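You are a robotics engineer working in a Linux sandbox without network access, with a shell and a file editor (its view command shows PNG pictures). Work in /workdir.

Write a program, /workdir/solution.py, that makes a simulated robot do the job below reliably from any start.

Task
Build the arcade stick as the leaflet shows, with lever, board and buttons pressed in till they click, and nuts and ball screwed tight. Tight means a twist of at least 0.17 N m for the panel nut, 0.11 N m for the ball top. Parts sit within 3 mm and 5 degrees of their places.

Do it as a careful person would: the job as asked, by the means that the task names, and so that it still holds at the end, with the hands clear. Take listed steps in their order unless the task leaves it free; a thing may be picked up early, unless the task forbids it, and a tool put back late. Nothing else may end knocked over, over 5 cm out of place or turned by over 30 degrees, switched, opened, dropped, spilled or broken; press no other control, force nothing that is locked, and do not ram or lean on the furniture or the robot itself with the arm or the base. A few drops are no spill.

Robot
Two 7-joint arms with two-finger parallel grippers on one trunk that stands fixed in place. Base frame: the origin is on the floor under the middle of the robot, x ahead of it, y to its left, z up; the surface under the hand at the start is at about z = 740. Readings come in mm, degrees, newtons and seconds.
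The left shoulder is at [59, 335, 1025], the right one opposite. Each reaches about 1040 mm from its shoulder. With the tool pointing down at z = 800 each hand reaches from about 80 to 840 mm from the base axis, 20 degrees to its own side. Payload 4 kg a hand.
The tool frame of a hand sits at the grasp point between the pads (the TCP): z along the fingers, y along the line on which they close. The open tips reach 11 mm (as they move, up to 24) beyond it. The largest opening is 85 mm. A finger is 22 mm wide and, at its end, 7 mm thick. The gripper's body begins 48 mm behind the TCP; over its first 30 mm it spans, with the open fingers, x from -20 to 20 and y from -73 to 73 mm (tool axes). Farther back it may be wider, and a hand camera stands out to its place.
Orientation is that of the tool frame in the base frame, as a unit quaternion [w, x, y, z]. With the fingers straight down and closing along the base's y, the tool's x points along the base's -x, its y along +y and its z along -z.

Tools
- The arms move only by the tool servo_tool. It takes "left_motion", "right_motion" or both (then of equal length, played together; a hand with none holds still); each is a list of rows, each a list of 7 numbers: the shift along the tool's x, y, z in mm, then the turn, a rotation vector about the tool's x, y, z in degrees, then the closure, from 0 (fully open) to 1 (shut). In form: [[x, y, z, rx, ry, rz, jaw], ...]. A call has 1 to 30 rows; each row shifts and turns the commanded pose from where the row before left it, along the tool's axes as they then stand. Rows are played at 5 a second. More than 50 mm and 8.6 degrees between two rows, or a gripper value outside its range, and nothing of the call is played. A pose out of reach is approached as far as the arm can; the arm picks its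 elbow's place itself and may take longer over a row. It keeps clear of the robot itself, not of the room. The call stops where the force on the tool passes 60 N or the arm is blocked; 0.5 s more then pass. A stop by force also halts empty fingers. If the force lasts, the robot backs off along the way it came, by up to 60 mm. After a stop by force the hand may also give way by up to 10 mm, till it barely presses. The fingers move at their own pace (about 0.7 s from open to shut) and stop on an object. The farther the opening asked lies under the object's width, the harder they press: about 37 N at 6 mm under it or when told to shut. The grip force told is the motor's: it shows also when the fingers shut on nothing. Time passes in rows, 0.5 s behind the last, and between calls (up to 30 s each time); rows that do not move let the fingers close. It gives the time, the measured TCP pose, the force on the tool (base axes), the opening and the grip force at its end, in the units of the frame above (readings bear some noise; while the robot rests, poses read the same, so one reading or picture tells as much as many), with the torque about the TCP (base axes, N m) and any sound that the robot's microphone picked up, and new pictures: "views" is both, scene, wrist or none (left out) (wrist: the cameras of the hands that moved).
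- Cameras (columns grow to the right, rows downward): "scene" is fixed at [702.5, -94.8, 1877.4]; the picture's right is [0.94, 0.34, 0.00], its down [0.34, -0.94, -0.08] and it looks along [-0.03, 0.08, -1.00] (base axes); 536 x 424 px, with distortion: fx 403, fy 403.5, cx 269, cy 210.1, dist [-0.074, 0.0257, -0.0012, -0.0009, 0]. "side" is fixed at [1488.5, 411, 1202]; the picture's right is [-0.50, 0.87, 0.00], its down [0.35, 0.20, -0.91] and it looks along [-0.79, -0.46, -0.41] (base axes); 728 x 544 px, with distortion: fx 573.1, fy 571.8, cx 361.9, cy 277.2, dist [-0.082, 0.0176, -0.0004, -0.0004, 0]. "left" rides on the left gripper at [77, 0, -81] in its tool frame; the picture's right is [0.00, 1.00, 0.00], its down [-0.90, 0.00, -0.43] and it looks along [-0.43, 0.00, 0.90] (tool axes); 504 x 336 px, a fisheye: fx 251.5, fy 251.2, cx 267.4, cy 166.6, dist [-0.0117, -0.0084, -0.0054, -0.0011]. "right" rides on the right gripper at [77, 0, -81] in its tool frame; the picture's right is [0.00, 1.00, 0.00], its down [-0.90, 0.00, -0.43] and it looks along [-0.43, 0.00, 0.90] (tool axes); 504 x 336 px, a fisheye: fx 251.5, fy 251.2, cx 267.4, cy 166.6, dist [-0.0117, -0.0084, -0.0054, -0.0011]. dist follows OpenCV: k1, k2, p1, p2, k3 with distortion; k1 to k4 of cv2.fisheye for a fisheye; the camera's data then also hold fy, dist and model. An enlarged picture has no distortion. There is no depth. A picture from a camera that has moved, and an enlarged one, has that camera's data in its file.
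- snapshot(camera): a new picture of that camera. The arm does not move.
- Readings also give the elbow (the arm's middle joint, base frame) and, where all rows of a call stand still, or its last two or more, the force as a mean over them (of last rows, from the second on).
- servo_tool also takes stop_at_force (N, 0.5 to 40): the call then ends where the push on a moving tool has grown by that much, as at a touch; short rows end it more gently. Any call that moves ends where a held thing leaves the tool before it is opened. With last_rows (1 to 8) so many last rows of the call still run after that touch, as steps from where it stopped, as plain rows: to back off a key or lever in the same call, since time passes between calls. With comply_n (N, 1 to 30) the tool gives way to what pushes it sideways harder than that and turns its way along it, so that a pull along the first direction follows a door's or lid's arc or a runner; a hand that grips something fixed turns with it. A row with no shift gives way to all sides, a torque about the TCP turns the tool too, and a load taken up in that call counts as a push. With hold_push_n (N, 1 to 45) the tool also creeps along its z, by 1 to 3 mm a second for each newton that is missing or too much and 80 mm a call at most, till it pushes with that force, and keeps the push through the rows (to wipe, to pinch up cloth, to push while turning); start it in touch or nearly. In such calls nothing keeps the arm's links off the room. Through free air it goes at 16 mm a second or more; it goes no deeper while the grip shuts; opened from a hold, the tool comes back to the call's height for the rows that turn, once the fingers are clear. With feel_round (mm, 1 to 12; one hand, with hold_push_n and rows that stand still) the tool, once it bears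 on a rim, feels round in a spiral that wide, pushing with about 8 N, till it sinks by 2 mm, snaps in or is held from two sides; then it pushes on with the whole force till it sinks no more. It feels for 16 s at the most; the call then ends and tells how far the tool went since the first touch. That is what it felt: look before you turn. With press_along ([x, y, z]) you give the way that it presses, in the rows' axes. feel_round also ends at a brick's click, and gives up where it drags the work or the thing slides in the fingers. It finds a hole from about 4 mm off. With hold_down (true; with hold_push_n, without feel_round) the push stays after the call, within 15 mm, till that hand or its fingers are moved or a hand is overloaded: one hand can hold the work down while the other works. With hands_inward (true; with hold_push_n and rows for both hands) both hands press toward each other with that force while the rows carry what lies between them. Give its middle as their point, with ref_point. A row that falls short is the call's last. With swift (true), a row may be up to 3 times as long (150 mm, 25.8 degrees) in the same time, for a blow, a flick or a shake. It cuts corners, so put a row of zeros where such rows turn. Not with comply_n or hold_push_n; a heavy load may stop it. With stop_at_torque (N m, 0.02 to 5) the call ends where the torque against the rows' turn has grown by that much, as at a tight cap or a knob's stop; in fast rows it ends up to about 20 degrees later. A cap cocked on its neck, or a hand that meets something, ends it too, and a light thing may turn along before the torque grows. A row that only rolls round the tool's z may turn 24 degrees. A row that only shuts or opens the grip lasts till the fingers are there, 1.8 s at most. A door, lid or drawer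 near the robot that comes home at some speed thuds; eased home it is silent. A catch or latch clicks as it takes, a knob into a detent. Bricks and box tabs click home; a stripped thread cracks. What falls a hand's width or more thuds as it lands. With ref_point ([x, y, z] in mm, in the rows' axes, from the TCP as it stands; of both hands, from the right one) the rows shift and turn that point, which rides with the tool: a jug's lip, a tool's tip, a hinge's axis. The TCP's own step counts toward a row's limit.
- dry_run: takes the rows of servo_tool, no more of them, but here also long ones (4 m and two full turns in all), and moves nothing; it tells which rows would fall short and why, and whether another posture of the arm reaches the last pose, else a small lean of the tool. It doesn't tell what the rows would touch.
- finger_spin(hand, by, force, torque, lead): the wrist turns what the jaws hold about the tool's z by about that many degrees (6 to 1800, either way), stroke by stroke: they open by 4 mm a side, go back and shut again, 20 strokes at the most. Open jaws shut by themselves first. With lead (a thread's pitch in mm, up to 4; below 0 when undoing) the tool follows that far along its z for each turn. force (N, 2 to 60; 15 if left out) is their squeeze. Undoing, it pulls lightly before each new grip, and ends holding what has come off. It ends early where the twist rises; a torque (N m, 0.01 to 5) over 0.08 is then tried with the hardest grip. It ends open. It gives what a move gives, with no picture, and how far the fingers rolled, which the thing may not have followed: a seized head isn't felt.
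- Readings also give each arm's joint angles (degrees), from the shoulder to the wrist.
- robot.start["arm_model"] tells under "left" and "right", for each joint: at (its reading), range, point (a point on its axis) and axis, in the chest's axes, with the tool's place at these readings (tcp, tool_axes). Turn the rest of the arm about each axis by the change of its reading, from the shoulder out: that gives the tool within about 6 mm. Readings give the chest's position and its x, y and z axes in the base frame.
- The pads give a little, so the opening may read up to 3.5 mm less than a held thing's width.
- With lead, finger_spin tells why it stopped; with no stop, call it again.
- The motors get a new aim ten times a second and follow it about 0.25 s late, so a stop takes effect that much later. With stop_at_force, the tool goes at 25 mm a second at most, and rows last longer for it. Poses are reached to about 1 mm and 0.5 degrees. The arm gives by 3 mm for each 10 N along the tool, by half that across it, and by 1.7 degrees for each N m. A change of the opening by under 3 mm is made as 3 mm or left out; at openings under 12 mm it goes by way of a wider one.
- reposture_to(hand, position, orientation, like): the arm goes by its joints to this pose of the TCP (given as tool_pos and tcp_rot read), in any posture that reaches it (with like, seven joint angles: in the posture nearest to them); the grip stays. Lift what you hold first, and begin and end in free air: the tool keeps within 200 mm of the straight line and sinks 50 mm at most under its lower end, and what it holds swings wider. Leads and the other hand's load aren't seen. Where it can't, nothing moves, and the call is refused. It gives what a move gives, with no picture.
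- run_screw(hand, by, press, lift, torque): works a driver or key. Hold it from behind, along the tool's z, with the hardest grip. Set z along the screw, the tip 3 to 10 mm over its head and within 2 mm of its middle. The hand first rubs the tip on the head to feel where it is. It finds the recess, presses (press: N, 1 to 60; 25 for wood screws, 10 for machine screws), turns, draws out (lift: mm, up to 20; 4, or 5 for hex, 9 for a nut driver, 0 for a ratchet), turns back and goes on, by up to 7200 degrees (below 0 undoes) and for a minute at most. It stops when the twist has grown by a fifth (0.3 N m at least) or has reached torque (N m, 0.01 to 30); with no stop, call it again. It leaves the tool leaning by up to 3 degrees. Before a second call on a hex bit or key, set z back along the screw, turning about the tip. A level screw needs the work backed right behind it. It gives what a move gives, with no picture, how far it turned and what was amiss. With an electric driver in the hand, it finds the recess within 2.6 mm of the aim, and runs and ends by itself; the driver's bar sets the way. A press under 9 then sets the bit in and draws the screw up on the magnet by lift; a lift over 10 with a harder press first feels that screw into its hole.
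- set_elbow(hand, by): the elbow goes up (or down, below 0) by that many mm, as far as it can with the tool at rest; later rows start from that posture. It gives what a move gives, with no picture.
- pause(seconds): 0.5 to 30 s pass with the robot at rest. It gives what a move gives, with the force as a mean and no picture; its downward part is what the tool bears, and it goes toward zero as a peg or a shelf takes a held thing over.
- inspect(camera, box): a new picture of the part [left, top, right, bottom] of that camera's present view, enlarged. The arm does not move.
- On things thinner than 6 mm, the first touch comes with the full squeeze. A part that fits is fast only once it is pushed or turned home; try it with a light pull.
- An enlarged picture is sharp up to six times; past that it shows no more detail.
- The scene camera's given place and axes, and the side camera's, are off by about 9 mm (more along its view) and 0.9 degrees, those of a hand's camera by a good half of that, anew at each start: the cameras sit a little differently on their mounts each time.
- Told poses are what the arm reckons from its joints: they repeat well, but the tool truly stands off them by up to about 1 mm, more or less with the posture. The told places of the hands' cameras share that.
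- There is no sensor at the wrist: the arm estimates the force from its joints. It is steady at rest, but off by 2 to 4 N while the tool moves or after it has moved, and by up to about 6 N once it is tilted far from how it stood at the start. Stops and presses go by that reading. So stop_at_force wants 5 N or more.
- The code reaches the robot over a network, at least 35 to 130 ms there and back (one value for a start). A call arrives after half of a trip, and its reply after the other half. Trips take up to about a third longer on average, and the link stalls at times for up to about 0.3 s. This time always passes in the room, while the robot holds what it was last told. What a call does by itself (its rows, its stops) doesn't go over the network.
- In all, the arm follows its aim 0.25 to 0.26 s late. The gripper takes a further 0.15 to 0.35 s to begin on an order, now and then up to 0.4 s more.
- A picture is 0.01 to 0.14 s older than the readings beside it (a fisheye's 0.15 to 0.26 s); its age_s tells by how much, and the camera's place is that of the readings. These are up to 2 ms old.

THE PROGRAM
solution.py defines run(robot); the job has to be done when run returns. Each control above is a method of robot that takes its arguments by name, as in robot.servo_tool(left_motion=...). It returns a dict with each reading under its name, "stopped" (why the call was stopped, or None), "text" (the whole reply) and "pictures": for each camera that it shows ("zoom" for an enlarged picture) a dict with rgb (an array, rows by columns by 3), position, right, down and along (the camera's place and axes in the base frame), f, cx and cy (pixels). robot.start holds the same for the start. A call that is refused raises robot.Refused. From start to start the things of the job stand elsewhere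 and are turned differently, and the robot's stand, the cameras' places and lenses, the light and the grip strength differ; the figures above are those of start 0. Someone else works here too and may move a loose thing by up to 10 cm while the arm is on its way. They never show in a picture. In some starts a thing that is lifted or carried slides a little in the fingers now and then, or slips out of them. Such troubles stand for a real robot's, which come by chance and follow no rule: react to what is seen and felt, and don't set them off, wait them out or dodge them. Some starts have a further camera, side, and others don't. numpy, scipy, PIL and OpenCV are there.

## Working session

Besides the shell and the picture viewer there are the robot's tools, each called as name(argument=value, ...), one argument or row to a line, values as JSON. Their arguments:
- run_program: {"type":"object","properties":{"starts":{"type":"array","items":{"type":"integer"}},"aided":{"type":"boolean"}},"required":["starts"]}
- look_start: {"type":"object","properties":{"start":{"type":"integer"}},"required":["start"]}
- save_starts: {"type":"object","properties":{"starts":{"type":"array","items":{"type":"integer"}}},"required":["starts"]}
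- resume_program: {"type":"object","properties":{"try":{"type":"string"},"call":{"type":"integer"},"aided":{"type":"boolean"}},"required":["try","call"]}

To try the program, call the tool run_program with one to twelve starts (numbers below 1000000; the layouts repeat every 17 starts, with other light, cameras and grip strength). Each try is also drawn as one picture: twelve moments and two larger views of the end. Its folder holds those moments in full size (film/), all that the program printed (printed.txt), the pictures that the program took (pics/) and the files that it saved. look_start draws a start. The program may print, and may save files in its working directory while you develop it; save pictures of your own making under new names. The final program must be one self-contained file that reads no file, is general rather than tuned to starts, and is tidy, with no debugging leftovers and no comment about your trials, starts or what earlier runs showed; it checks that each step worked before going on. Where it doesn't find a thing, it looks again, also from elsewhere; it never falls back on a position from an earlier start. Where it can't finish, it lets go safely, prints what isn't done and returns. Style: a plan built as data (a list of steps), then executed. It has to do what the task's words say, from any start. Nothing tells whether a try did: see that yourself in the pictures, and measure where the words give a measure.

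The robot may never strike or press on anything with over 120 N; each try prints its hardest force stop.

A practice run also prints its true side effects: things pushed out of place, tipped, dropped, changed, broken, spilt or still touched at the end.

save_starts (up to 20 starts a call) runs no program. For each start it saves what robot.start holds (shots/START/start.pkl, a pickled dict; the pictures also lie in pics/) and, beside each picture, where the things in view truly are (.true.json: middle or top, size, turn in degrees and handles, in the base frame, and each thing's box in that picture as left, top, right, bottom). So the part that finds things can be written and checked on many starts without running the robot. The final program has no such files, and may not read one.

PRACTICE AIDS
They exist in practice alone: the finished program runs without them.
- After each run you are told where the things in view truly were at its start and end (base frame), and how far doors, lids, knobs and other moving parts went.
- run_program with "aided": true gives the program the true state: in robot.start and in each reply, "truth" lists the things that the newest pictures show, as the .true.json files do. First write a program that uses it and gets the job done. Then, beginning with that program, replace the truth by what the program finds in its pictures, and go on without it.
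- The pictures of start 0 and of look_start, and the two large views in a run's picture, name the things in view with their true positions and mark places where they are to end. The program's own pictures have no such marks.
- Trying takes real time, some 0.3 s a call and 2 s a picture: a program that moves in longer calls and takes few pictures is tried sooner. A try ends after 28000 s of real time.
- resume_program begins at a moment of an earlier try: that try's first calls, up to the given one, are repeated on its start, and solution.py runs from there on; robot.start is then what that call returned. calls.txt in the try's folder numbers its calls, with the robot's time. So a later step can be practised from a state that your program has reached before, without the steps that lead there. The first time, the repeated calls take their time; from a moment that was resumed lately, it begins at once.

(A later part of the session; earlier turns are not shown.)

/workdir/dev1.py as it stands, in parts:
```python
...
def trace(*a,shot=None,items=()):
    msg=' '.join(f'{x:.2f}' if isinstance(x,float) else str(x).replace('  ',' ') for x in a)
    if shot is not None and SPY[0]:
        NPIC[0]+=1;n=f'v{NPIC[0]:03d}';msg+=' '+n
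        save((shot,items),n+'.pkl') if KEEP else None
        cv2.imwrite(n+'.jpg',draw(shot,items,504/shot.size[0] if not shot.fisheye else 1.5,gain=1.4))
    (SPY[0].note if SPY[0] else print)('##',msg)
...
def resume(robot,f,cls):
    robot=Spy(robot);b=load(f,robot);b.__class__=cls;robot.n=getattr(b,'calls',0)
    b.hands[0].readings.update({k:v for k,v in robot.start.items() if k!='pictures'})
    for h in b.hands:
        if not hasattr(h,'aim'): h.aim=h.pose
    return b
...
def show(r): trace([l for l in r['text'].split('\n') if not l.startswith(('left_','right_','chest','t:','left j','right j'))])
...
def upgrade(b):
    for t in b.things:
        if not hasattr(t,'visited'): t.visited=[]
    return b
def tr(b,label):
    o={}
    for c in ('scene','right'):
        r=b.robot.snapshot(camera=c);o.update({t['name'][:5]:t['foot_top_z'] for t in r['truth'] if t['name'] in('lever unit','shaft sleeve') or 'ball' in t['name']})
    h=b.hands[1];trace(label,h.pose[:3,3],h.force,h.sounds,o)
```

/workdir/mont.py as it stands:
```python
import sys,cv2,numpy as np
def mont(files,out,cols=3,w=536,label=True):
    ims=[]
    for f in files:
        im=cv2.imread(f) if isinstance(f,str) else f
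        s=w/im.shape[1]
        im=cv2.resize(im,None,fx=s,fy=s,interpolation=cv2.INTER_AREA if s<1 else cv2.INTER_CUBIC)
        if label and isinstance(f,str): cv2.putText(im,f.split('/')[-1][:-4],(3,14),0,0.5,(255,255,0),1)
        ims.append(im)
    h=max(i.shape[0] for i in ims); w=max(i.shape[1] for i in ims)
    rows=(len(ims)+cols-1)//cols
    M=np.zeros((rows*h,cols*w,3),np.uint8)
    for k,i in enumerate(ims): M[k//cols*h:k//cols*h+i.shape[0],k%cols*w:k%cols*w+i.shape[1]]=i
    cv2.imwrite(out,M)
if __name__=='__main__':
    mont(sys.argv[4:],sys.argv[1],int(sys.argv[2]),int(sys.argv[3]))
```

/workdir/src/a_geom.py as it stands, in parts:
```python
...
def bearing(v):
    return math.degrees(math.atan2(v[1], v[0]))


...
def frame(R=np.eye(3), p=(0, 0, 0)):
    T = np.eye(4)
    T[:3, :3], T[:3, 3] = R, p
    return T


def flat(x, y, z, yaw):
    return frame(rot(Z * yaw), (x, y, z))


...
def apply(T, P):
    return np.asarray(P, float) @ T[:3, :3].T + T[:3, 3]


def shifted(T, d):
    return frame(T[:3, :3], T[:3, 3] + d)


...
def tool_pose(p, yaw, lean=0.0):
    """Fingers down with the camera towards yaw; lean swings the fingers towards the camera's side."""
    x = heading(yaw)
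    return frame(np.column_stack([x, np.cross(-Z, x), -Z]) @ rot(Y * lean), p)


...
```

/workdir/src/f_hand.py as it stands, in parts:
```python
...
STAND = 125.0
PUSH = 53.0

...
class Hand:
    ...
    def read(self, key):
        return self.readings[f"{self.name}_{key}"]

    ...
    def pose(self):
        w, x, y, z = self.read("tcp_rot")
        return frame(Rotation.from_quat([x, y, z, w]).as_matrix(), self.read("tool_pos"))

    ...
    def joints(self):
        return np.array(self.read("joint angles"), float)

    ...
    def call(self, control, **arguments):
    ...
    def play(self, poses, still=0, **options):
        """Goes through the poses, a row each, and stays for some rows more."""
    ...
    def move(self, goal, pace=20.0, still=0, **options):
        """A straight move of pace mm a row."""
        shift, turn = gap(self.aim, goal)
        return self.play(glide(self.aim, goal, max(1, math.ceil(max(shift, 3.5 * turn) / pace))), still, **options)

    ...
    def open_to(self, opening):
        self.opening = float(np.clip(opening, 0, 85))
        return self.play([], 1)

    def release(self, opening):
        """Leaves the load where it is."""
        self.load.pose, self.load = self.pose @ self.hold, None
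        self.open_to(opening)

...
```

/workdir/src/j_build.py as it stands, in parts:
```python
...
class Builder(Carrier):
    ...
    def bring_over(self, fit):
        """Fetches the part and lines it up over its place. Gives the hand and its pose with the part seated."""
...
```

```bash
cd /workdir && sed -i 's/^PUSH = 53.0/PUSH = 44.0/' src/f_hand.py && cat > solution.py <<'E'
exec(open('/workdir/dev1.py').read())
def run(robot):
    b=upgrade(resume(robot,'/workdir/runs/027_start3/s16.pkl',Builder))
    fit=Fit('ball',flat(*LEVER_AT,104.8,0),9,4)
    h,goal=b.bring_over(fit);t=h.load
    A=apply(b.case.pose@fit.seat,(0,0,0));C=np.r_[A[:2],goal[2,3]]
    def n(label,still=3):
        still and h.play([],still);trace(label,h.pose[:3,3]-C,h.force,h.width,h.read('grip_force'),h.sounds);s=list(h.sounds);h.sounds.clear();return s
    def at(z,d=0): return tool_pose(C+Z*z+d,bearing(h.aim[:3,0]))
    def spin(by,sink=0,**k):
        m=math.ceil(abs(by)/23);return h.play([h.aim@flat(0,0,sink*(i+1)/m,by*(i+1)/m) for i in range(m)],**k)
    h.move(shifted(goal,Z*5),3,4);h.release(50);h.move(at(2.4));h.open_to(39.5)
    z=2.4
    for i in range(5):
        spin(-160-h.joints[6]*h.arm.roll_sense);h.move(at(z),2,1)
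        h.open_to(33.9);n('grip',0)
        r=spin(320,.9);z-=.9
        n(f"turned {r['stopped']}",0);h.open_to(39.5)
    spin(-100-h.joints[6]*h.arm.roll_sense);h.move(at(-1.6),2,1);h.open_to(33.9)
    show(h.call('finger_spin',hand=h.name,by=720,lead=1,force=3,torque=.25));h.aim,h.opening=h.pose,h.width
    h.open_to(46);spin(-h.joints[6]*h.arm.roll_sense);n('tight')
    def side(ds,sign=1):
        y=h.aim[:3,1]*sign;h.move(at(-1.6,y*5),2)
        for d in ds:
            h.move(at(-1.6,y*d),2)
            if n(f'side {d}'): break
        h.move(at(-1.6),2);n('back')
    def press():
        h.move(at(45));h.open_to(0);h.press(at(24));n('pressed');h.move(at(45));h.open_to(46);h.move(at(-1.6),8);n('after');tr(b,'')
    D=(9,10.5,12,13.5)
    tr(b,'');side(D);tr(b,'');press();side(D);tr(b,'')
    h.open_to(36.5);h.open_to(0);n('gripped')
    h.move(at(4),2);n('lift')
    tr(b,'');h.move(at(-.6),2);n('down');h.open_to(46);press();side(D,-1);tr(b,'')
    h.move(at(60))
E
```

```text
(no output)
```

resume_program(
  try="027_start3",
  call=768,
  aided=true,
)

```text
start 3: the program ran to its end; ended at 1818 s after 148 calls; force stops 0; side effects: none; picture: runs/039_start3/film.png
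truly, at the start (base frame, mm): arcade stick case middle [628.0, -26.0, 773.0], turned 101.0 degrees; top panel middle [964.0, 34.0, 754.0], turned 160.0 degrees; shaft sleeve middle [326.0, -187.0, 760.0], turned -37.0 degrees; dust cover middle [434.0, -155.0, 746.0], turned 144.0 degrees; lever unit middle [901.0, -247.0, 766.0], turned -49.0 degrees; encoder board middle [1009.0, -222.0, 746.0], turned 85.0 degrees; arcade button middle [480.0, -11.0, 757.0], turned -158.0 degrees; arcade button middle [477.0, 100.0, 757.0], turned -65.0 degrees; arcade button middle [428.0, 236.0, 757.0], turned -10.0 degrees; arcade button middle [402.0, 161.0, 757.0], turned 96.0 degrees; arcade button middle [339.0, 204.0, 757.0], turned 138.0 degrees; arcade button middle [466.0, -90.0, 757.0], turned -65.0 degrees; arcade button middle [318.0, -44.0, 757.0], turned 33.0 degrees; arcade button middle [375.0, 76.0, 757.0], turned -25.0 degrees; small button middle [820.0, -134.0, 753.0], turned -127.0 degrees; small button middle [313.0, -295.0, 753.0], turned 171.0 degrees
truly, at the end (base frame, mm): arcade stick case middle [629.0, -26.0, 773.0], turned 102.0 degrees; top panel middle [628.0, -27.0, 792.0], turned 101.0 degrees; shaft sleeve middle [668.0, -102.0, 806.0], turned -146.0 degrees; dust cover middle [668.0, -102.0, 800.0], turned 93.0 degrees; arcade button middle [688.0, -35.0, 785.0], turned -143.0 degrees; arcade button middle [649.0, -43.0, 785.0], turned -84.0 degrees; arcade button middle [629.0, -8.0, 785.0], turned -30.0 degrees; arcade button middle [668.0, 0.0, 785.0], turned 18.0 degrees; arcade button middle [621.0, 31.0, 785.0], turned -174.0 degrees; arcade button middle [660.0, 38.0, 785.0], turned -13.0 degrees; arcade button middle [620.0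, 70.0, 785.0], turned 75.0 degrees; arcade button middle [659.0, 78.0, 785.0], turned 46.0 degrees; small button middle [570.0, -20.0, 785.0], turned -77.0 degrees; small button middle [313.0, -295.0, 753.0], turned 171.0 degrees; panel nut middle [595.0, -151.0, 800.0], turned -58.0 degrees; panel nut middle [549.0, 75.0, 800.0], turned 146.0 degrees
```

```bash
cd /workdir && grep -E "^##" runs/039*/log.txt | cut -c1-200 | tail -n +6
```

```text
## grip [-0.26 0.79 2.7 ] [0.6 0.2 2.3] 34.70 0.70 []
## turned None [0.34 1.09 1.8 ] [-0.1 0.  1.2] 34.30 0.60 []
## grip [0.04 0.69 1.8 ] [ 1.8 2.4 -0.3] 34.30 1.80 []
## turned None [-1.06 1.19 0.3 ] [-2.8 0.8 2.2] 34.70 2.60 []
## grip [ 0.24 0.49 -0.5 ] [0.5 0.4 0.3] 34.30 0.60 []
## turned None [-0.96 0.99 -1.1 ] [-0.4 0.8 2.3] 34.70 0.80 []
## grip [-0.06 0.59 -1.1 ] [ 1.6 -0.3 1.5] 34.30 0.10 []
## turned None [-0.06 1.29 -2.3 ] [-2.6 1.  2.4] 34.70 1.30 []
## grip [ 0.04 0.89 -3. ] [0.2 1.5 0.4] 34.00 1.20 []
## turned None [-1.06 0.99 -4. ] [-0.7 1.3 1. ] 34.30 1.80 []
## ['heard: pop', 'fingers rolled: 60.0', 'strokes: 1', 'stopped: it has come off its thread and is still held']
## tight [ 0.04 0.09 -3.9 ] [ 0.7 -0.5 0.6] 45.90 0.10 ['pop', 'snap']
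##  [ 667.5 -102.7 855.7] [ 0.7 -0.5 0.6] [] {'shaft': [784.0, 825.0], 'lever': [748.0, 836.0]}
## side 9 [ 4.14 -4.01 -2.5 ] [-2.  1.7 0.7] 46.20 1.70 []
## side 10.5 [ 4.24 -4.21 -2.6 ] [-2.7 2.4 0.6] 46.20 1.70 []
## side 12 [ 7.64 -9.11 -1.7 ] [0.1 0.2 0.1] 45.90 0.30 ['pop']
## back [ 0.34 0.39 -2.3 ] [ 0.7 -2.6 1.7] 45.90 0.00 []
##  [ 667.8 -102.4 857.3] [ 0.7 -2.6 1.7] [] {'shaft': [785.0, 826.0]}
## touch [ 0.24 0.59 -0.9 ]
## pressed [-1.5 -1.4 6.7] [ 0.54 0.59 -1. ] []
## pressed [-1.9 -1.1 12.6] [ 0.84 0.49 -1.5 ] []
## pressed [-0.6 -0.1 19.3] [ 0.64 0.59 -1.7 ] []
## pressed [-1.9 -0.3 24.1] [ 0.04 0.79 -2.4 ] []
## pressed [-3.1 -0.6 30.1] [ 0.04 0.79 -2.5 ] []
## pressed [-3.3 -0.6 34.9] [ 0.04 0.79 -2.5 ] []
## pressed [-2.4 0.1 38.9] [-0.16 0.69 -2.5 ] []
## pressed [-1.9 0.2 41. ] [-0.16 0.59 -2.5 ] []
## pressed [-2.6 0.1 42.2] [-0.16 0.59 -2.5 ] []
## pressed [ 0.14 0.89 30.8 ] [ 0.6 -0.1 -0.1] 0.00 31.30 []
## after [-0.36 1.09 -2.5 ] [0.2 0.2 2.2] 45.60 0.10 []
##  [ 667.1 -101.7 857.1] [0.2 0.2 2.2] [] {'shaft': [784.0, 825.0]}
## side 9 [ 4.94 -6.41 -2.6 ] [-2.2 1.8 1.4] 45.60 0.20 []
## side 10.5 [ 5.44 -7.11 -2.5 ] [-2.2 2.7 1.3] 45.60 0.00 []
## side 12 [ 7.24 -7.91 -2.4 ] [-0.7 1.7 1.9] 45.90 0.30 []
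## side 13.5 [ 8.24 -9.71 -2.9 ] [-1.1 1.8 1.2] 45.90 0.50 []
## back [ 0.24 1.19 -2.8 ] [ 0.9 -1.4 0.2] 45.60 0.10 []
##  [ 667.7 -101.6 856.8] [ 0.9 -1.4 0.2] [] {'shaft': [785.0, 826.0]}
## gripped [ 0.24 1.19 -2.7 ] [ 1. -1.5 0.7] 34.30 38.80 []
## lift [-0.36 0.39 1.9 ] [ 0.1 -1.1 -3.5] 34.30 38.40 []
##  [ 667.1 -102.4 861.5] [ 0.1 -1.1 -3.5] [] {'shaft': [790.0, 831.0]}
## down [ 0.24 0.99 -2.1 ] [ 0.1 -0.6 -0.6] 34.30 39.10 []
## touch [ 0.04 0.89 -0.8 ]
## pressed [-2.6 -1.8 9. ] [ 0.64 0.89 -1.1 ] []
## pressed [-2.3 -2.9 14.4] [ 0.94 0.69 -1.3 ] []
## pressed [-0.2 -2.3 19.7] [ 1.34 -0.31 -1.7 ] []
## pressed [-3.4 -1.5 25.6] [-0.26 1.09 -2.5 ] []
## pressed [-4.9 -1.1 32. ] [-0.16 0.89 -2.5 ] []
## pressed [-2.3 -0.3 34.9] [-0.46 0.79 -2.6 ] []
## pressed [-4.1 0. 38.9] [-0.36 0.69 -2.6 ] []
## pressed [-3.1 0. 41.3] [-0.46 0.59 -2.7 ] []
## pressed [-2.2 0.3 42.5] [-0.86 0.59 -2.9 ] []
## pressed [-0.16 0.29 30.2 ] [ 0.2 -0.2 -0.1] 0.00 28.50 []
## after [ 0.54 0.89 -3.6 ] [-1. -1.1 1.7] 45.60 0.00 []
##  [ 668. -101.9 856. ] [-1. -1.1 1.7] [] {'shaft': [784.0, 825.0]}
## side 9 [-5.16 7.29 -3.5 ] [ 2.1 -0.1 2.2] 45.60 0.20 []
## side 10.5 [-6.06 8.49 -3.2 ] [ 1.1 -1.1 1.9] 45.90 0.70 []
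## side 12 [-7.26 9.69 -2.8 ] [ 1.1 -3.3 2.1] 45.90 1.30 []
## side 13.5 [-7.46 10.29 -2.9 ] [ 1.8 -4.  2.4] 46.20 2.20 []
## back [-0.06 0.89 -3.9 ] [-0.5 1.2 0.5] 45.60 0.00 []
##  [ 667.4 -101.9 855.7] [-0.5 1.2 0.5] [] {'shaft': [785.0, 826.0]}
```

```bash
cd /workdir
cat > solution.py <<'E'
exec(open('/workdir/dev1.py').read())
def run(robot):
    b=upgrade(resume(robot,'/workdir/runs/027_start3/s16.pkl',Builder))
    fit=Fit('ball',flat(*LEVER_AT,104.8,0),9,4)
    h,goal=b.bring_over(fit);t=h.load
    A=apply(b.case.pose@fit.seat,(0,0,0));C=np.r_[A[:2],goal[2,3]]
    state=[True]
    def n(label,still=3):
        still and h.play([],still);trace(label,h.pose[:3,3]-C,h.force,h.width,h.read('grip_force'),h.read('torque')[2],h.sounds);s=list(h.sounds)
        if s: state[0]=h.clicked
        h.sounds.clear();return s
    def at(z,d=0): return tool_pose(C+Z*z+d,bearing(h.aim[:3,0]))
    def spin(by,sink=0,step=23,**k):
        m=math.ceil(abs(by)/step);return h.play([h.aim@flat(0,0,sink*(i+1)/m,by*(i+1)/m) for i in range(m)],**k)
    h.move(shifted(goal,Z*5),3,4);h.release(50);h.move(at(2.4));h.open_to(39.5)
    z=2.4
    for i in range(7):
        spin(-160-h.joints[6]*h.arm.roll_sense);h.move(at(z),2,1)
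        h.open_to(34.0)
        r=spin(320);z=max(z-.9,-1.6)
        n(f"turned {r['stopped']}",0);h.open_to(39.5)
    for i in range(10):
        spin(-150+28*i-h.joints[6]*h.arm.roll_sense);h.move(at(-1.6),2,1);h.open_to(36.5);h.open_to(31);j=h.joints[6]
        r=spin(45,step=2,stop_at_torque=.4);n(f"own {bool(r['stopped'])} {j-h.joints[6]:.0f}",0)
        spin(-20,step=2);h.open_to(39.5);n('open',0)
        if not state[0]: break
    for i in range(8):
        if not state[0]: break
        h.move(at(-1.6),2,1);h.open_to(34)
        r=h.call('finger_spin',hand=h.name,by=60,force=3,torque=.25);h.aim,h.opening=h.pose,h.width;n(f"fs {r['fingers rolled']} {r['strokes']} {r['stopped']}",0)
        h.open_to(39.5);n('open',0)
        if not state[0]: break
        spin(-100+30*i-h.joints[6]*h.arm.roll_sense);h.move(at(-1.6),2,1);h.open_to(36.5);h.open_to(31);spin(-20,step=2);h.open_to(39.5);n('undone',0)
    h.open_to(46);spin(-h.joints[6]*h.arm.roll_sense)
    def side(ds,sign=1):
        y=h.aim[:3,1]*sign;h.move(at(-1.6,y*5),2)
        for d in ds:
            h.move(at(-1.6,y*d),2)
            if n(f'side {d}'): break
        h.move(at(-1.6),2);n('back')
    def press():
        h.move(at(45));h.open_to(0);h.press(at(24));n('pressed');h.move(at(45));h.open_to(46);h.move(at(-1.6),8);n('after');tr(b,'')
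    D=(9,10.5,12,13.5)
    if state[0]: press();side(D)
    tr(b,'')
    h.move(at(2),2);h.open_to(36.5);h.open_to(0);n('gripped');top=h.pose;rest=h.force
    for _ in range(10):
        felt,drift=h.force-rest,(h.pose-top)[:3,3]
        if h.clicked or felt[2]>36: break
        aside=np.clip(.25*felt-.5*drift,-3,3)*(1,1,0)
        h.move(shifted(h.aim,aside-Z*np.clip(.3*(38-felt[2]),1.5,4)),2.5,3);trace('gp',h.force-rest,(h.pose-top)[:3,3],h.sounds)
    for a in (3,-6,3): spin(a,step=1,still=2);n('wiggle',0)
    h.move(frame(h.aim[:3,:3],h.pose[:3,3]),3,2);h.open_to(46);h.move(at(-1.6),2);n('open');tr(b,'');side(D,-1)
    h.move(at(60))
E
```

```text
(no output)
```

resume_program(
  try="027_start3",
  call=768,
  aided=true,
)

```text
start 3: the program ran to its end; ended at 2142 s after 276 calls; force stops 0; side effects: none; picture: runs/040_start3/film.png
truly, at the start (base frame, mm): arcade stick case middle [628.0, -26.0, 773.0], turned 101.0 degrees; top panel middle [964.0, 34.0, 754.0], turned 160.0 degrees; shaft sleeve middle [326.0, -187.0, 760.0], turned -37.0 degrees; dust cover middle [434.0, -155.0, 746.0], turned 144.0 degrees; lever unit middle [901.0, -247.0, 766.0], turned -49.0 degrees; encoder board middle [1009.0, -222.0, 746.0], turned 85.0 degrees; arcade button middle [480.0, -11.0, 757.0], turned -158.0 degrees; arcade button middle [477.0, 100.0, 757.0], turned -65.0 degrees; arcade button middle [428.0, 236.0, 757.0], turned -10.0 degrees; arcade button middle [402.0, 161.0, 757.0], turned 96.0 degrees; arcade button middle [339.0, 204.0, 757.0], turned 138.0 degrees; arcade button middle [466.0, -90.0, 757.0], turned -65.0 degrees; arcade button middle [318.0, -44.0, 757.0], turned 33.0 degrees; arcade button middle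 [375.0, 76.0, 757.0], turned -25.0 degrees; small button middle [820.0, -134.0, 753.0], turned -127.0 degrees; small button middle [313.0, -295.0, 753.0], turned 171.0 degrees
truly, at the end (base frame, mm): arcade stick case middle [629.0, -26.0, 773.0], turned 102.0 degrees; top panel middle [628.0, -27.0, 792.0], turned 101.0 degrees; shaft sleeve middle [669.0, -102.0, 806.0], turned -146.0 degrees; dust cover middle [669.0, -101.0, 800.0], turned 95.0 degrees; arcade button middle [688.0, -35.0, 785.0], turned -143.0 degrees; arcade button middle [649.0, -43.0, 785.0], turned -84.0 degrees; arcade button middle [629.0, -8.0, 785.0], turned -30.0 degrees; arcade button middle [668.0, 0.0, 785.0], turned 18.0 degrees; arcade button middle [621.0, 31.0, 785.0], turned -174.0 degrees; arcade button middle [660.0, 38.0, 785.0], turned -13.0 degrees; arcade button middle [620.0, 70.0, 785.0], turned 75.0 degrees; arcade button middle [659.0, 78.0, 785.0], turned 45.0 degrees; small button middle [570.0, -20.0, 785.0], turned -77.0 degrees; small button middle [313.0, -295.0, 753.0], turned 171.0 degrees; panel nut middle [595.0, -151.0, 800.0], turned -58.0 degrees; panel nut middle [549.0, 75.0, 800.0], turned 146.0 degrees
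```

```bash
cd /workdir && grep -E "^##" runs/040*/log.txt | cut -c1-200 | tail -n +6; grep -E "^## (touch|pressed|down|felt)" runs/02[0-3]*/log.txt | head -8
```

```text
## turned None [-0.61 0.25 2.9 ] [-0.8 -0.3 1.6] 34.70 0.80 -0.12 []
## turned None [-0.41 0.95 2.1 ] [-0.7 -0.3 3.4] 34.70 2.00 0.12 []
## turned None [-0.41 0.85 1.1 ] [0. 1.4 1.9] 34.30 1.30 0.19 []
## turned None [-0.31 0.85 0.1 ] [-2.8 -0.3 1.5] 34.30 2.00 0.15 []
## turned None [-0.41 0.85 -0.5 ] [-0.6 0.9 2.1] 34.30 0.70 0.27 []
## turned None [-0.41 0.75 -1.2 ] [0.3 1.6 1.2] 34.30 0.50 0.10 []
## turned None [-0.71 0.75 -1.6 ] [ 1. -2.1 1.2] 34.30 0.10 -0.03 []
## own True 6 [-0.31 0.45 -1.5 ] [ 1.1 -0.3 -0.1] 34.30 17.10 0.12 []
## open [-0.31 0.25 -1.5 ] [-0.7 -0.2 -0.6] 40.10 0.00 0.09 []
## own True 20 [-0.11 -0.05 -1. ] [ 0.4 -0.5 0.3] 34.70 17.60 -0.05 []
## open [-0.11 -0.05 -1. ] [-0.6 1.6 0.1] 39.40 0.00 0.15 []
## own True 33 [ 0.09 0.45 -1.7 ] [-0.5 -0.2 0.8] 33.70 16.10 0.02 []
## open [ 0.09 0.45 -1.7 ] [ 0.7 -0.2 1.4] 39.40 0.10 0.07 []
## own True 26 [ 0.29 -0.15 -1.6 ] [0.7 0.3 2.4] 33.70 17.70 0.05 []
## open [ 0.49 -0.15 -1.6 ] [-0.8 0.  0. ] 39.40 0.10 -0.09 []
## own True 20 [-0.41 -0.15 -1.2 ] [0.8 0.2 0.4] 34.00 16.60 0.21 []
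## open [-0.11 -0.45 -1.2 ] [1.4 0.1 0.5] 39.40 0.10 0.09 []
## own True 20 [-0.71 0.55 -1.2 ] [1.3 0.8 0.3] 34.30 17.70 0.02 []
## open [-0.51 0.25 -1.1 ] [0. 1. 1.4] 40.10 0.10 -0.03 []
## own True 21 [ 0.29 0.45 -1.2 ] [ 0.8 -0.1 0.9] 34.70 17.90 0.07 ['pop']
## open [ 0.49 0.85 -1.1 ] [-0.6 0.4 1.1] 39.10 0.10 -0.03 ['snap']
## own True 32 [ 0.29 0.55 -1.2 ] [ 0.4 -0.4 0.4] 33.70 16.50 0.11 ['pop']
## open [ 0.39 0.65 -1.2 ] [0.4 1.2 1.4] 39.40 0.10 0.07 ['snap']
## own True 34 [-0.01 0.65 -1.8 ] [0. 0.7 1.5] 34.00 17.20 0.02 []
## open [ 0.19 0.45 -1.8 ] [1.9 0.2 1.9] 40.10 0.00 0.08 []
## own True 35 [-0.51 0.45 -1.9 ] [ 1.6 -0.4 2. ] 34.30 18.80 -0.10 []
## open [-0.21 0.15 -1.8 ] [-0.6 0.3 0. ] 39.40 0.10 0.13 []
## fs 11.0 2 the twist at the wrist rose to the torque asked for [-0.31 0.55 -1.3 ] [ 2.  0.2 -0.6] 50.30 0.10 0.15 []
## open [-0.41 0.55 -1.3 ] [ 2.2 0.2 -0.8] 39.40 0.10 0.15 []
## undone [-0.01 0.15 -1.9 ] [ 0.6 -2.3 1.1] 39.10 0.00 0.07 []
## fs 12.0 2 the twist at the wrist rose to the torque asked for [ 0.19 -0.55 -1.6 ] [ 1.3 -0.6 2.1] 50.70 0.10 0.05 []
## open [ 0.19 -0.55 -1.6 ] [ 1.2 -0.5 2.1] 40.10 0.10 0.05 []
## undone [ 0.19 0.25 -1.3 ] [ 0.9 0.4 -0.2] 39.10 0.00 0.19 []
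## fs 11.0 2 the twist at the wrist rose to the torque asked for [ 0.09 0.55 -1.1 ] [ 1.4 2.1 -0.2] 50.30 0.00 0.24 []
## open [ 0.09 0.55 -1.1 ] [ 1.3 2.3 -0.1] 39.40 0.10 0.24 []
## undone [ 0.09 0.25 -1.2 ] [ 0.9 -1.1 -1. ] 39.10 0.10 0.03 []
## fs 12.0 2 the twist at the wrist rose to the torque asked for [ 0.29 0.85 -1.1 ] [0.4 1.4 1.5] 50.70 0.10 0.09 []
## open [ 0.29 0.85 -1.1 ] [0.4 1.2 1.6] 39.40 0.10 0.10 []
## undone [-0.01 -0.65 -1.1 ] [ 0.6 -0.4 0.9] 39.10 0.10 0.04 []
## fs 11.0 2 the twist at the wrist rose to the torque asked for [-0.41 -0.55 -0.8 ] [ 0.3 0.2 -1.4] 50.70 0.10 -0.03 []
## open [-0.41 -0.55 -0.8 ] [ 0.4 0.5 -1.7] 39.40 0.20 -0.03 []
## undone [-0.11 -0.15 -1.7 ] [ 0.3 -1.3 1.7] 39.40 0.00 0.01 []
## fs 11.0 2 the twist at the wrist rose to the torque asked for [-0.01 0.25 -1.5 ] [ 1.8 -1.8 0.5] 50.30 0.20 0.06 []
## open [-0.01 0.25 -1.5 ] [ 1.8 -1.9 0.6] 39.10 0.10 0.05 []
## undone [ 0.09 0.45 -1.6 ] [0.5 0.6 0.5] 39.10 0.00 0.23 []
## fs 12.0 2 the twist at the wrist rose to the torque asked for [-0.01 0.95 -1. ] [-0.8 -0.8 0.3] 50.70 0.00 0.11 []
## open [-0.01 0.95 -1. ] [-0.7 -0.8 0.3] 40.10 0.10 0.11 []
## undone [-0.21 0.15 -1.2 ] [ 0.2 -0.8 1.7] 39.10 0.00 0.06 []
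## fs 11.0 2 the twist at the wrist rose to the torque asked for [ 0.09 1.55 -0.7 ] [-0.4 -1.1 -0.1] 50.30 0.00 -0.04 []
## open [ 0.09 1.55 -0.7 ] [-0.4 -1. -0.2] 39.40 0.10 -0.05 []
## undone [ 0.49 -0.65 -1.7 ] [ 0.3 -1.3 0.4] 39.40 0.00 0.04 []
## touch [ 0.29 -0.15 -1.5 ]
## pressed [-1.4 -1.4 5.1] [ 0.19 -0.15 -2.5 ] []
## pressed [-3.9 -2.5 11.7] [ 0.19 -0.15 -2.5 ] []
## pressed [-3.8 -2.9 17.6] [ 0.09 -0.15 -2.6 ] []
## pressed [-5.2 -3.3 24.6] [-0.01 -0.15 -2.6 ] []
## pressed [-4.2 -2.3 29.9] [-0.21 -0.25 -2.7 ] []
## pressed [-6.3 -3.2 35.1] [-0.21 -0.25 -2.7 ] []
## pressed [-5. -2.1 37.8] [-0.21 -0.35 -2.7 ] []
## pressed [-4.1 -1.5 38. ] [-0.31 -0.45 -2.7 ] []
## pressed [-1.9 -1.4 39.9] [-0.41 -0.45 -2.7 ] []
## pressed [-2.8 -1.9 42.4] [-0.41 -0.45 -2.7 ] []
## pressed [ 0.49 -0.35 31.6 ] [ 0.4 1. -1.2] 0.00 31.40 0.17 []
## after [-0.11 -0.15 -2.1 ] [-1.8 -0.6 0.9] 45.90 0.10 0.10 []
##  [ 667.5 -102.6 857.7] [-1.8 -0.6 0.9] [] {'shaft': [784.0, 825.0], 'lever': [748.0, 836.0]}
## side 9 [-0.31 -6.05 -2.6 ] [0.1 5.3 0.4] 46.20 2.30 0.06 []
## side 10.5 [ -0.41 -10.75 -2.7 ] [0.7 1.7 1.2] 45.90 0.10 0.09 ['pop']
## back [-0.01 0.05 -2.4 ] [ 0.9 -0.3 -0.8] 45.90 0.00 -0.05 []
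##  [ 667.6 -102.4 857.4] [ 0.9 -0.3 -0.8] [] {'shaft': [785.0, 826.0]}
## gripped [0.09 0.15 1.2 ] [ 1.2 0.4 -0.5] 34.30 39.00 0.06 []
## gp [-1.3 -0.7 5.2] [ 0.3 0.1 -0.1] []
## gp [-1.3 -1.1 10.6] [ 0.3 0. -0.2] []
## gp [-2. -1.8 15.5] [ 0.7 0. -0.2] []
## gp [-0.6 -1.6 18.6] [ 0.8 0. -0.4] []
## gp [-1.7 -1.8 23.7] [ 1.6 -0.2 -0.6] []
## gp [-3. -1.8 28.8] [-0.3 0.5 -1.8] []
## gp [-3.8 -1.7 32.3] [-0.2 0.5 -1.8] []
## gp [-3.1 -1.2 33.4] [-0.3 0.4 -1.9] []
## gp [-2.9 -0.9 35.4] [-0.3 0.3 -2. ] []
## gp [-3.4 -1.2 36.8] [-0.3 0.3 -2.1] []
## wiggle [-0.11 0.45 -1. ] [-4.3 1. 36.2] 34.00 39.00 0.46 []
## wiggle [-0.31 0.45 -2.1 ] [-0.7 1.3 33.9] 34.00 38.80 0.14 []
## wiggle [-0.31 0.25 -2.3 ] [-0.1 1.6 34. ] 34.00 39.20 0.17 []
## open [ 0.49 0.65 -2.7 ] [ 0.2 -1.3 -1.3] 45.90 0.00 0.09 []
##  [ 668.1 -101.8 857.1] [ 0.2 -1.3 -1.3] [] {'shaft': [784.0, 825.0]}
## side 9 [ 0.49 8.75 -2.3 ] [ 0.8 -0.8 0. ] 46.20 0.10 0.13 []
## side 10.5 [ 0.69 9.75 -2.3 ] [ 1.1 -1.2 0.5] 46.20 1.30 0.06 []
## side 12 [ 1.19 10.55 -1.9 ] [ 0.4 -1.6 1.1] 46.20 1.00 0.06 []
## side 13.5 [ 1.49 11.95 -2.3 ] [ 0.6 -3.3 1.8] 46.90 1.80 0.09 []
## back [ 0.49 -0.15 -2.7 ] [0.5 0.4 1.2] 45.90 0.10 0.02 []
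runs/022_start3/log.txt:## down 5.70 [-0.58 0.48]
runs/023_start3/log.txt:## down 11.80 [-0.18 -0.03]
runs/023_start3/log.txt:## felt 5.70 [-1.28 1.77]
runs/023_start3/log.txt:## down 5.70 [-1.28 1.77]
runs/023_start3/log.txt:## down 11.40 [ 0.05 -0.1 ]
runs/023_start3/log.txt:## touch 1.47
runs/023_start3/log.txt:## pressed 20 0.37 ['snap']
runs/023_start3/log.txt:## down 24.90 [-0.99 -0.04]
```

```bash
cd /workdir
grep -hE "^## (built|spun)" runs/02[2-9]*/log.txt | cut -c1-150 | head -50; grep -ohE "STOP [^[]*" runs/0[2-4]*/log.txt | sed -E 's/[0-9]+(\.[0-9]+)?/N/g' | sort | uniq -c | sort -rn | cut -c1-230; grep -E "^## load panel" runs/023*/log.txt
```

```text
## spun 2.47 5.70 [1.8 0.3 5.5] []
## spun 4.47 5.70 [1.2 0.3 2.6] []
## spun 6.01 5.70 [ 1.1 -0.3 0.1] []
## built nut 0.94 [-0.62 1.12 -0.05] v005
## spun 2.47 5.70 [ 1.1 -1.3 3.6] []
## spun 4.97 5.70 [ 0.9 -1.2 0.2] []
## spun 6.01 5.70 [ 0.5 -1.3 0.2] []
## built nut 0.94 [-1.45 1.43 -0.3 ] v005
## built red button 0.95 [-0.14 -0.53 -0.17] v010
## built red button 0.93 [-0.23 -0.52 0.47] v015
## built yellow button 0.95 [-0.21 0.55 -0.47] v020
## built yellow button 0.92 [-0.96 -0.15 -0.05] v025
## built green button 0.93 [-0.19 1.44 -1.19] v030
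## built green button 0.92 [-0.12 -0.06 0.22] v035
## built blue button 0.91 [ 0.47 1.35 -1.22] v040
## built blue button 0.93 [ 0.37 0.54 -1.34] v045
## built small button 0.87 [ 0.57 -1.02 -0.05] v056
## built small button 0.86 [-0.79 0.43 -0.42] v009
## built sleeve 0.94 [-0.97 0.22 -0.12] v014
## built dust cover 0.87 [0.89 1.68 0.88] v019
## spun 2.56 3.29 [-1.9 -0.1  3.99] ['pop']
## spun 3.95 3.29 [-0.4  0.1  0.19] ['pop']
## built ball 0.94 [ 0.64 -0.04 -1.78] v024
## built sleeve 0.93 [ 0.29 -0.86 -0.27] v005
## built dust cover 0.85 [1.61 0.76 0.6 ] v010
## built sleeve 0.93 [ 0.59 -0.94 -0.23] v005
## built sleeve 0.93 [ 0.68 -0.58 -0.15] v005
## built dust cover 0.86 [ 0.94 -1.  0.77] v010
## spun 863.20 [-0.6 1.  1.3] ['pop'] {'arcad': [740.0, 806.0], 'shaft': [785.0, 826.0], 'dust ': [794.0, 805.0], 'lever': [749.0, 837.0]}
## spun 856.70 [ 0.6 -0.4 1.7] ['pop'] {'arcad': [740.0, 806.0], 'shaft': [787.0, 830.0], 'dust ': [794.0, 807.0], 'lever': [748.0, 845.0]}
## spun [ 668.6 -102.  861.7] [ 1.2 0.7 -0.2] ['pop'] {'shaft': [784.0, 825.0], 'lever': [748.0, 836.0]}
     19 STOP stopped in row N (right hand): the force on the tool changed by as much as was asked; the commanded pose now lies on the row's line, as far along as the tool got 
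     17 STOP the twist at the wrist rose to the torque asked for 
     17 STOP stopped in row N (left hand): the force on the tool changed by as much as was asked; the commanded pose now lies on the row's line, as far along as the tool got 
     12 STOP stopped in row N (right hand): the torque grew by the amount asked; the commanded pose is now the measured one 
      9 STOP it has come off its thread and is still held 
      7 STOP stopped in row N (right hand): it sank and bears again, or is held from two sides; the commanded pose is now the measured one 
      4 STOP stopped in row N (right hand): the held thing left the tool; the commanded pose is now the measured one 
      1 STOP the grip shut on nothing 
      1 STOP stopped in row N (right hand): the force on the tool passed its limit at N N (the readings are from after the stop); the commanded pose is now the measured one 
      1 STOP stopped in row N (right hand): the arm was blocked; the commanded pose is now the measured one 
      1 STOP stopped in row N (left hand): it sank and bears again, or is held from two sides; the commanded pose is now the measured one 
      1 STOP it turns too hard, or the strokes slip, at about N N m 
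```

```bash
cd /workdir && grep -hE "^## (load|built|seat|locate|took) ?(panel|lever|board|case)" runs/01[5-9]*/log.txt runs/02[0-3]*/log.txt | cut -c1-170 | tail -22; grep -lE "^## load panel" runs/*/log.txt; grep -hE "finger_spin" runs/02[23]*/log.txt | cut -c1-330 | head -4
```

```text
## took board 34.30 41.64
## load board [-0.1  0.43 0.4 ] [-1.02 1.96 9.11] [ 0.34 0.41 -0.08] v002
## locate board 0.88 [-3.23 0.71 0. ] 8.56 v003
## took board 34.00 34
## locate case 0.76 [2.48 0.72 0. ] 0.22 v004
## load board [0.84 0.84 0.59] [ 0.24 -0.04 -1.15] [-0.27 -0.39 0.18] v006
## locate panel 0.92 [ 0.74 -1.16 0. ] 0.24 v007
## took panel 9.50 10
## locate case 0.46 [-3.57 -1.34 0. ] 2.32 v008
## load panel [0.91 0.91 0.91] [ 0.45 -0.45 -1.43] [-0.04 0.15 0.02] v010
## locate case 0.89 [-2.46 -0.7  0. ] 0.42 v002
## locate case 0.93 [-1.04 -0.66 1.8 ] 0.36 v002
## locate case 0.92 [ 0.35 -1.16 1.8 ] 0.11 v002
## locate case 0.85 [-0.76 0.4  1.64] 0.69 v007
## locate case 0.90 [0.81 0.55 2.01] 0.08 v012
## locate case 0.91 [ 0.88 -0.62 1.91] 0.02 v017
## locate case 0.91 [0.43 0.95 1.8 ] 0.03 v022
## locate case 0.91 [ 0.27 -0.7  1.93] 0.61 v027
## locate case 0.86 [ 0.46 -0.08 1.43] 0.30 v032
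## locate case 0.89 [-0.45 -0.17 1.74] 0.26 v037
## locate case 0.85 [0.89 0.29 1.36] 0.25 v042
## locate case 0.86 [-1.77 -0.11 1.54] 0.22 v053
runs/019_start3/log.txt
309 t605.7 finger_spin by=1080 lead=1.0 torque=0.2 -> r [594.6,-150.2,826.6] F[0.4,0.0,0.3] M[0.2,0.19,0.09] w38.1 g0.1  ['fingers rolled: 890.0', 'strokes: 6'] keys{'fingers rolled': 890.0, 'strokes': 6}
311 t665.9 finger_spin by=1080 lead=1.0 torque=0.2 -> r [594.0,-150.2,823.7] F[-1.5,0.5,-0.1] M[0.03,-0.37,0.1] w38.1 g0.0  ['fingers rolled: 720.0', 'strokes: 5'] keys{'fingers rolled': 720.0, 'strokes': 5}
313 t730.7 finger_spin by=1080 lead=1.0 torque=0.2 -> r [593.9,-150.8,821.2] F[0.9,-1.3,-0.1] M[0.26,0.15,0.28] w37.1 g0.0 STOP the twist at the wrist rose to the torque asked for ['fingers rolled: 553.0', 'strokes: 6', 'stopped: the twist at the wrist rose to the torque asked for'] keys{'fingers rolled': 553.0, 'strokes': 6}
345 t839.2 finger_spin by=1080 lead=1.0 torque=0.2 -> l [548.4,74.7,824.5] F[0.7,-0.1,-0.4] M[-0.09,-0.03,0.28] w35.4 g0.1  ['fingers rolled: 890.0', 'strokes: 6'] keys{'fingers rolled': 890.0, 'strokes': 6}
```

```bash
cd /workdir && grep -E "^##" runs/019*/log.txt | cut -c1-170 | tail -14; ls runs/019*/ | tr '\n' ' '; python3 mont.py tmp/m.png 2 600 runs/019_start3/v008.jpg runs/019_start3/v010.jpg
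```

```text
## down 5.35 [ 0.06 -0.44]
## felt 0.15 [-0.64 -0.14]
## down 0.15 [-0.64 -0.14]
## touch -0.79
## checkpoint c2 259
## locate panel 0.92 [ 0.74 -1.16 0. ] 0.24 v007
## took panel 9.50 10
## locate case 0.46 [-3.57 -1.34 0. ] 2.32 v008
## seat 0.00 [0. 0. 0.] [625.19 -27.12] 103.66 v009
## load panel [0.91 0.91 0.91] [ 0.45 -0.45 -1.43] [-0.04 0.15 0.02] v010
## down 6.44 [-0.17 0.63]
## felt -1.36 [3.43 0.63]
## down -1.37 [3.43 0.63]
## checkpoint c3 285
c2.pkl c3.pkl calls.txt film film.png log.txt pics printed.txt solution.py v001.jpg v001.pkl v002.jpg v002.pkl v003.jpg v003.pkl v004.jpg v004.pkl v005.jpg v005.pkl v006.jpg v006.pkl v007.jpg v007.pkl v008.jpg v008.pkl v009.jpg v009.pkl v010.jpg v010.pkl 
```

View /workdir/tmp/m.png

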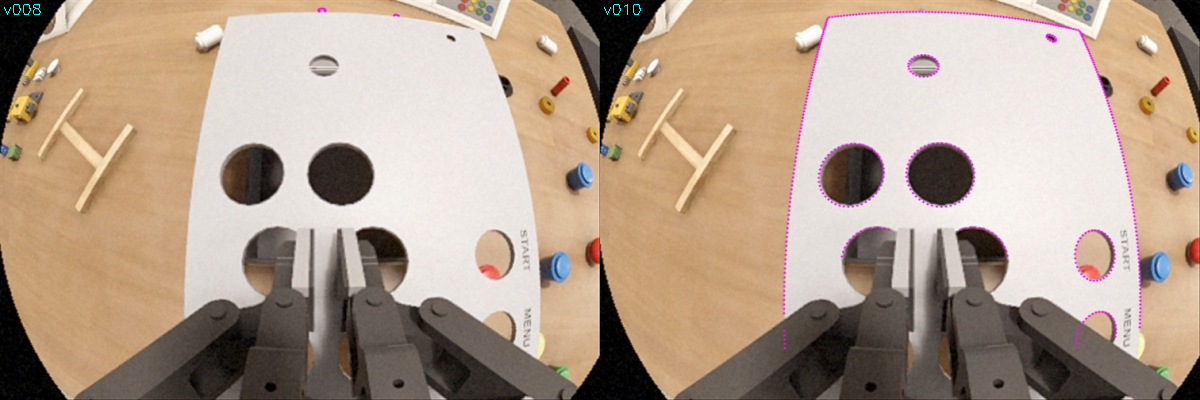

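```bash
cd /workdir && grep -hE "^## (touch|pressed|down|felt|built)" runs/023*/log.txt | cut -c4-60 | tr '\n' ';' | sed 's/built/\nbuilt/g' | cut -c1-330; grep -hE "^## (touch|pressed|down|felt|push)" runs/01[6-9]*/log.txt | cut -c4-80 | tr '\n' ';' | cut -c1-900
```

```text
down 11.80 [-0.18 -0.03];felt 5.70 [-1.28 1.77];down 5.70 [-1.28 1.77];
built nut 0.94 [-1.45 1.43 -0.3 ] v005;down 11.40 [ 0.05 -0.1 ];touch 1.47;pressed 20 0.37 ['snap'];
built red button 0.95 [-0.14 -0.53 -0.17] v010;down 24.90 [-0.99 -0.04];felt 3.11 [-1.19 -0.24];down 11.91 [-1.19 -0.24];touch 1.87;pressed 20 1.57 [];pressed 32 0.37 ['snap'];
built red button 0.93 [-0.23 -0.52 0.47] v015;down 11.30 [-0.27 0.57];touch 1.87;pressed 20 0.47 ['snap'];
built yellow button 0.95 [-0.21 0.55 -0.47] v020;down 24.41 [-0.9 -0.08];felt 3.41 [-1.1  0.02];down 11.81 [-0.6 -0.08];touch 1.77;pressed 20 1.47 [];pressed 32 0.47 ['snap'];
built yellow button 0.92 [-0.96 -0.15 -0.05] v025;down 12.11 [-0.42 0.69];touch 2.77;pressed 20 2.37 [];pressed 32 2.17 [];pressed 45 0.97 ['snap'];
built green button 0.93 [-0.19 1.44 -1.19] v030;down 11.72 [-0.3  0.03];touch 2.87;pressed 20 2.17 [];pressed 32 1.17 ['snap'];
built green button 0.92 [-0.12 -0.06 0.22] v035;down 11.80 [0.07 0.72];touch 2.67;pressed 20 2.27 [];pressed 32 1.87 [];pressed 45 1.27 ['snap'];
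built blue button 0.91 [ 0.47 1.35 -1.22] v040;down 12.31 [-0.01 0.27];touch 2.57;pressed 20 2.07 [];pressed 32 1.17 ['snap'];
built blue button 0.93 [ 0.37 0.54 -1.34] v045;down 12.00 [ 0.04 -0.5 ];touch 0.47;pressed 20 0.27 [];pressed 32 0.17 ['snap'];
built small button 0.87 [ 0.57 -1.02 -0.05] v056;
down 2.02 [0.39 0.33];touch -0.00;pressed 20 -0.90 [];pressed 32 -1.30 ['snap'];down 5.35 [ 0.06 -0.44];felt 0.15 [-0.64 -0.14];down 0.15 [-0.64 -0.14];touch -0.79;down 6.44 [-0.17 0.63];felt -1.36 [3.43 0.63];down -1.37 [3.43 0.63];
```

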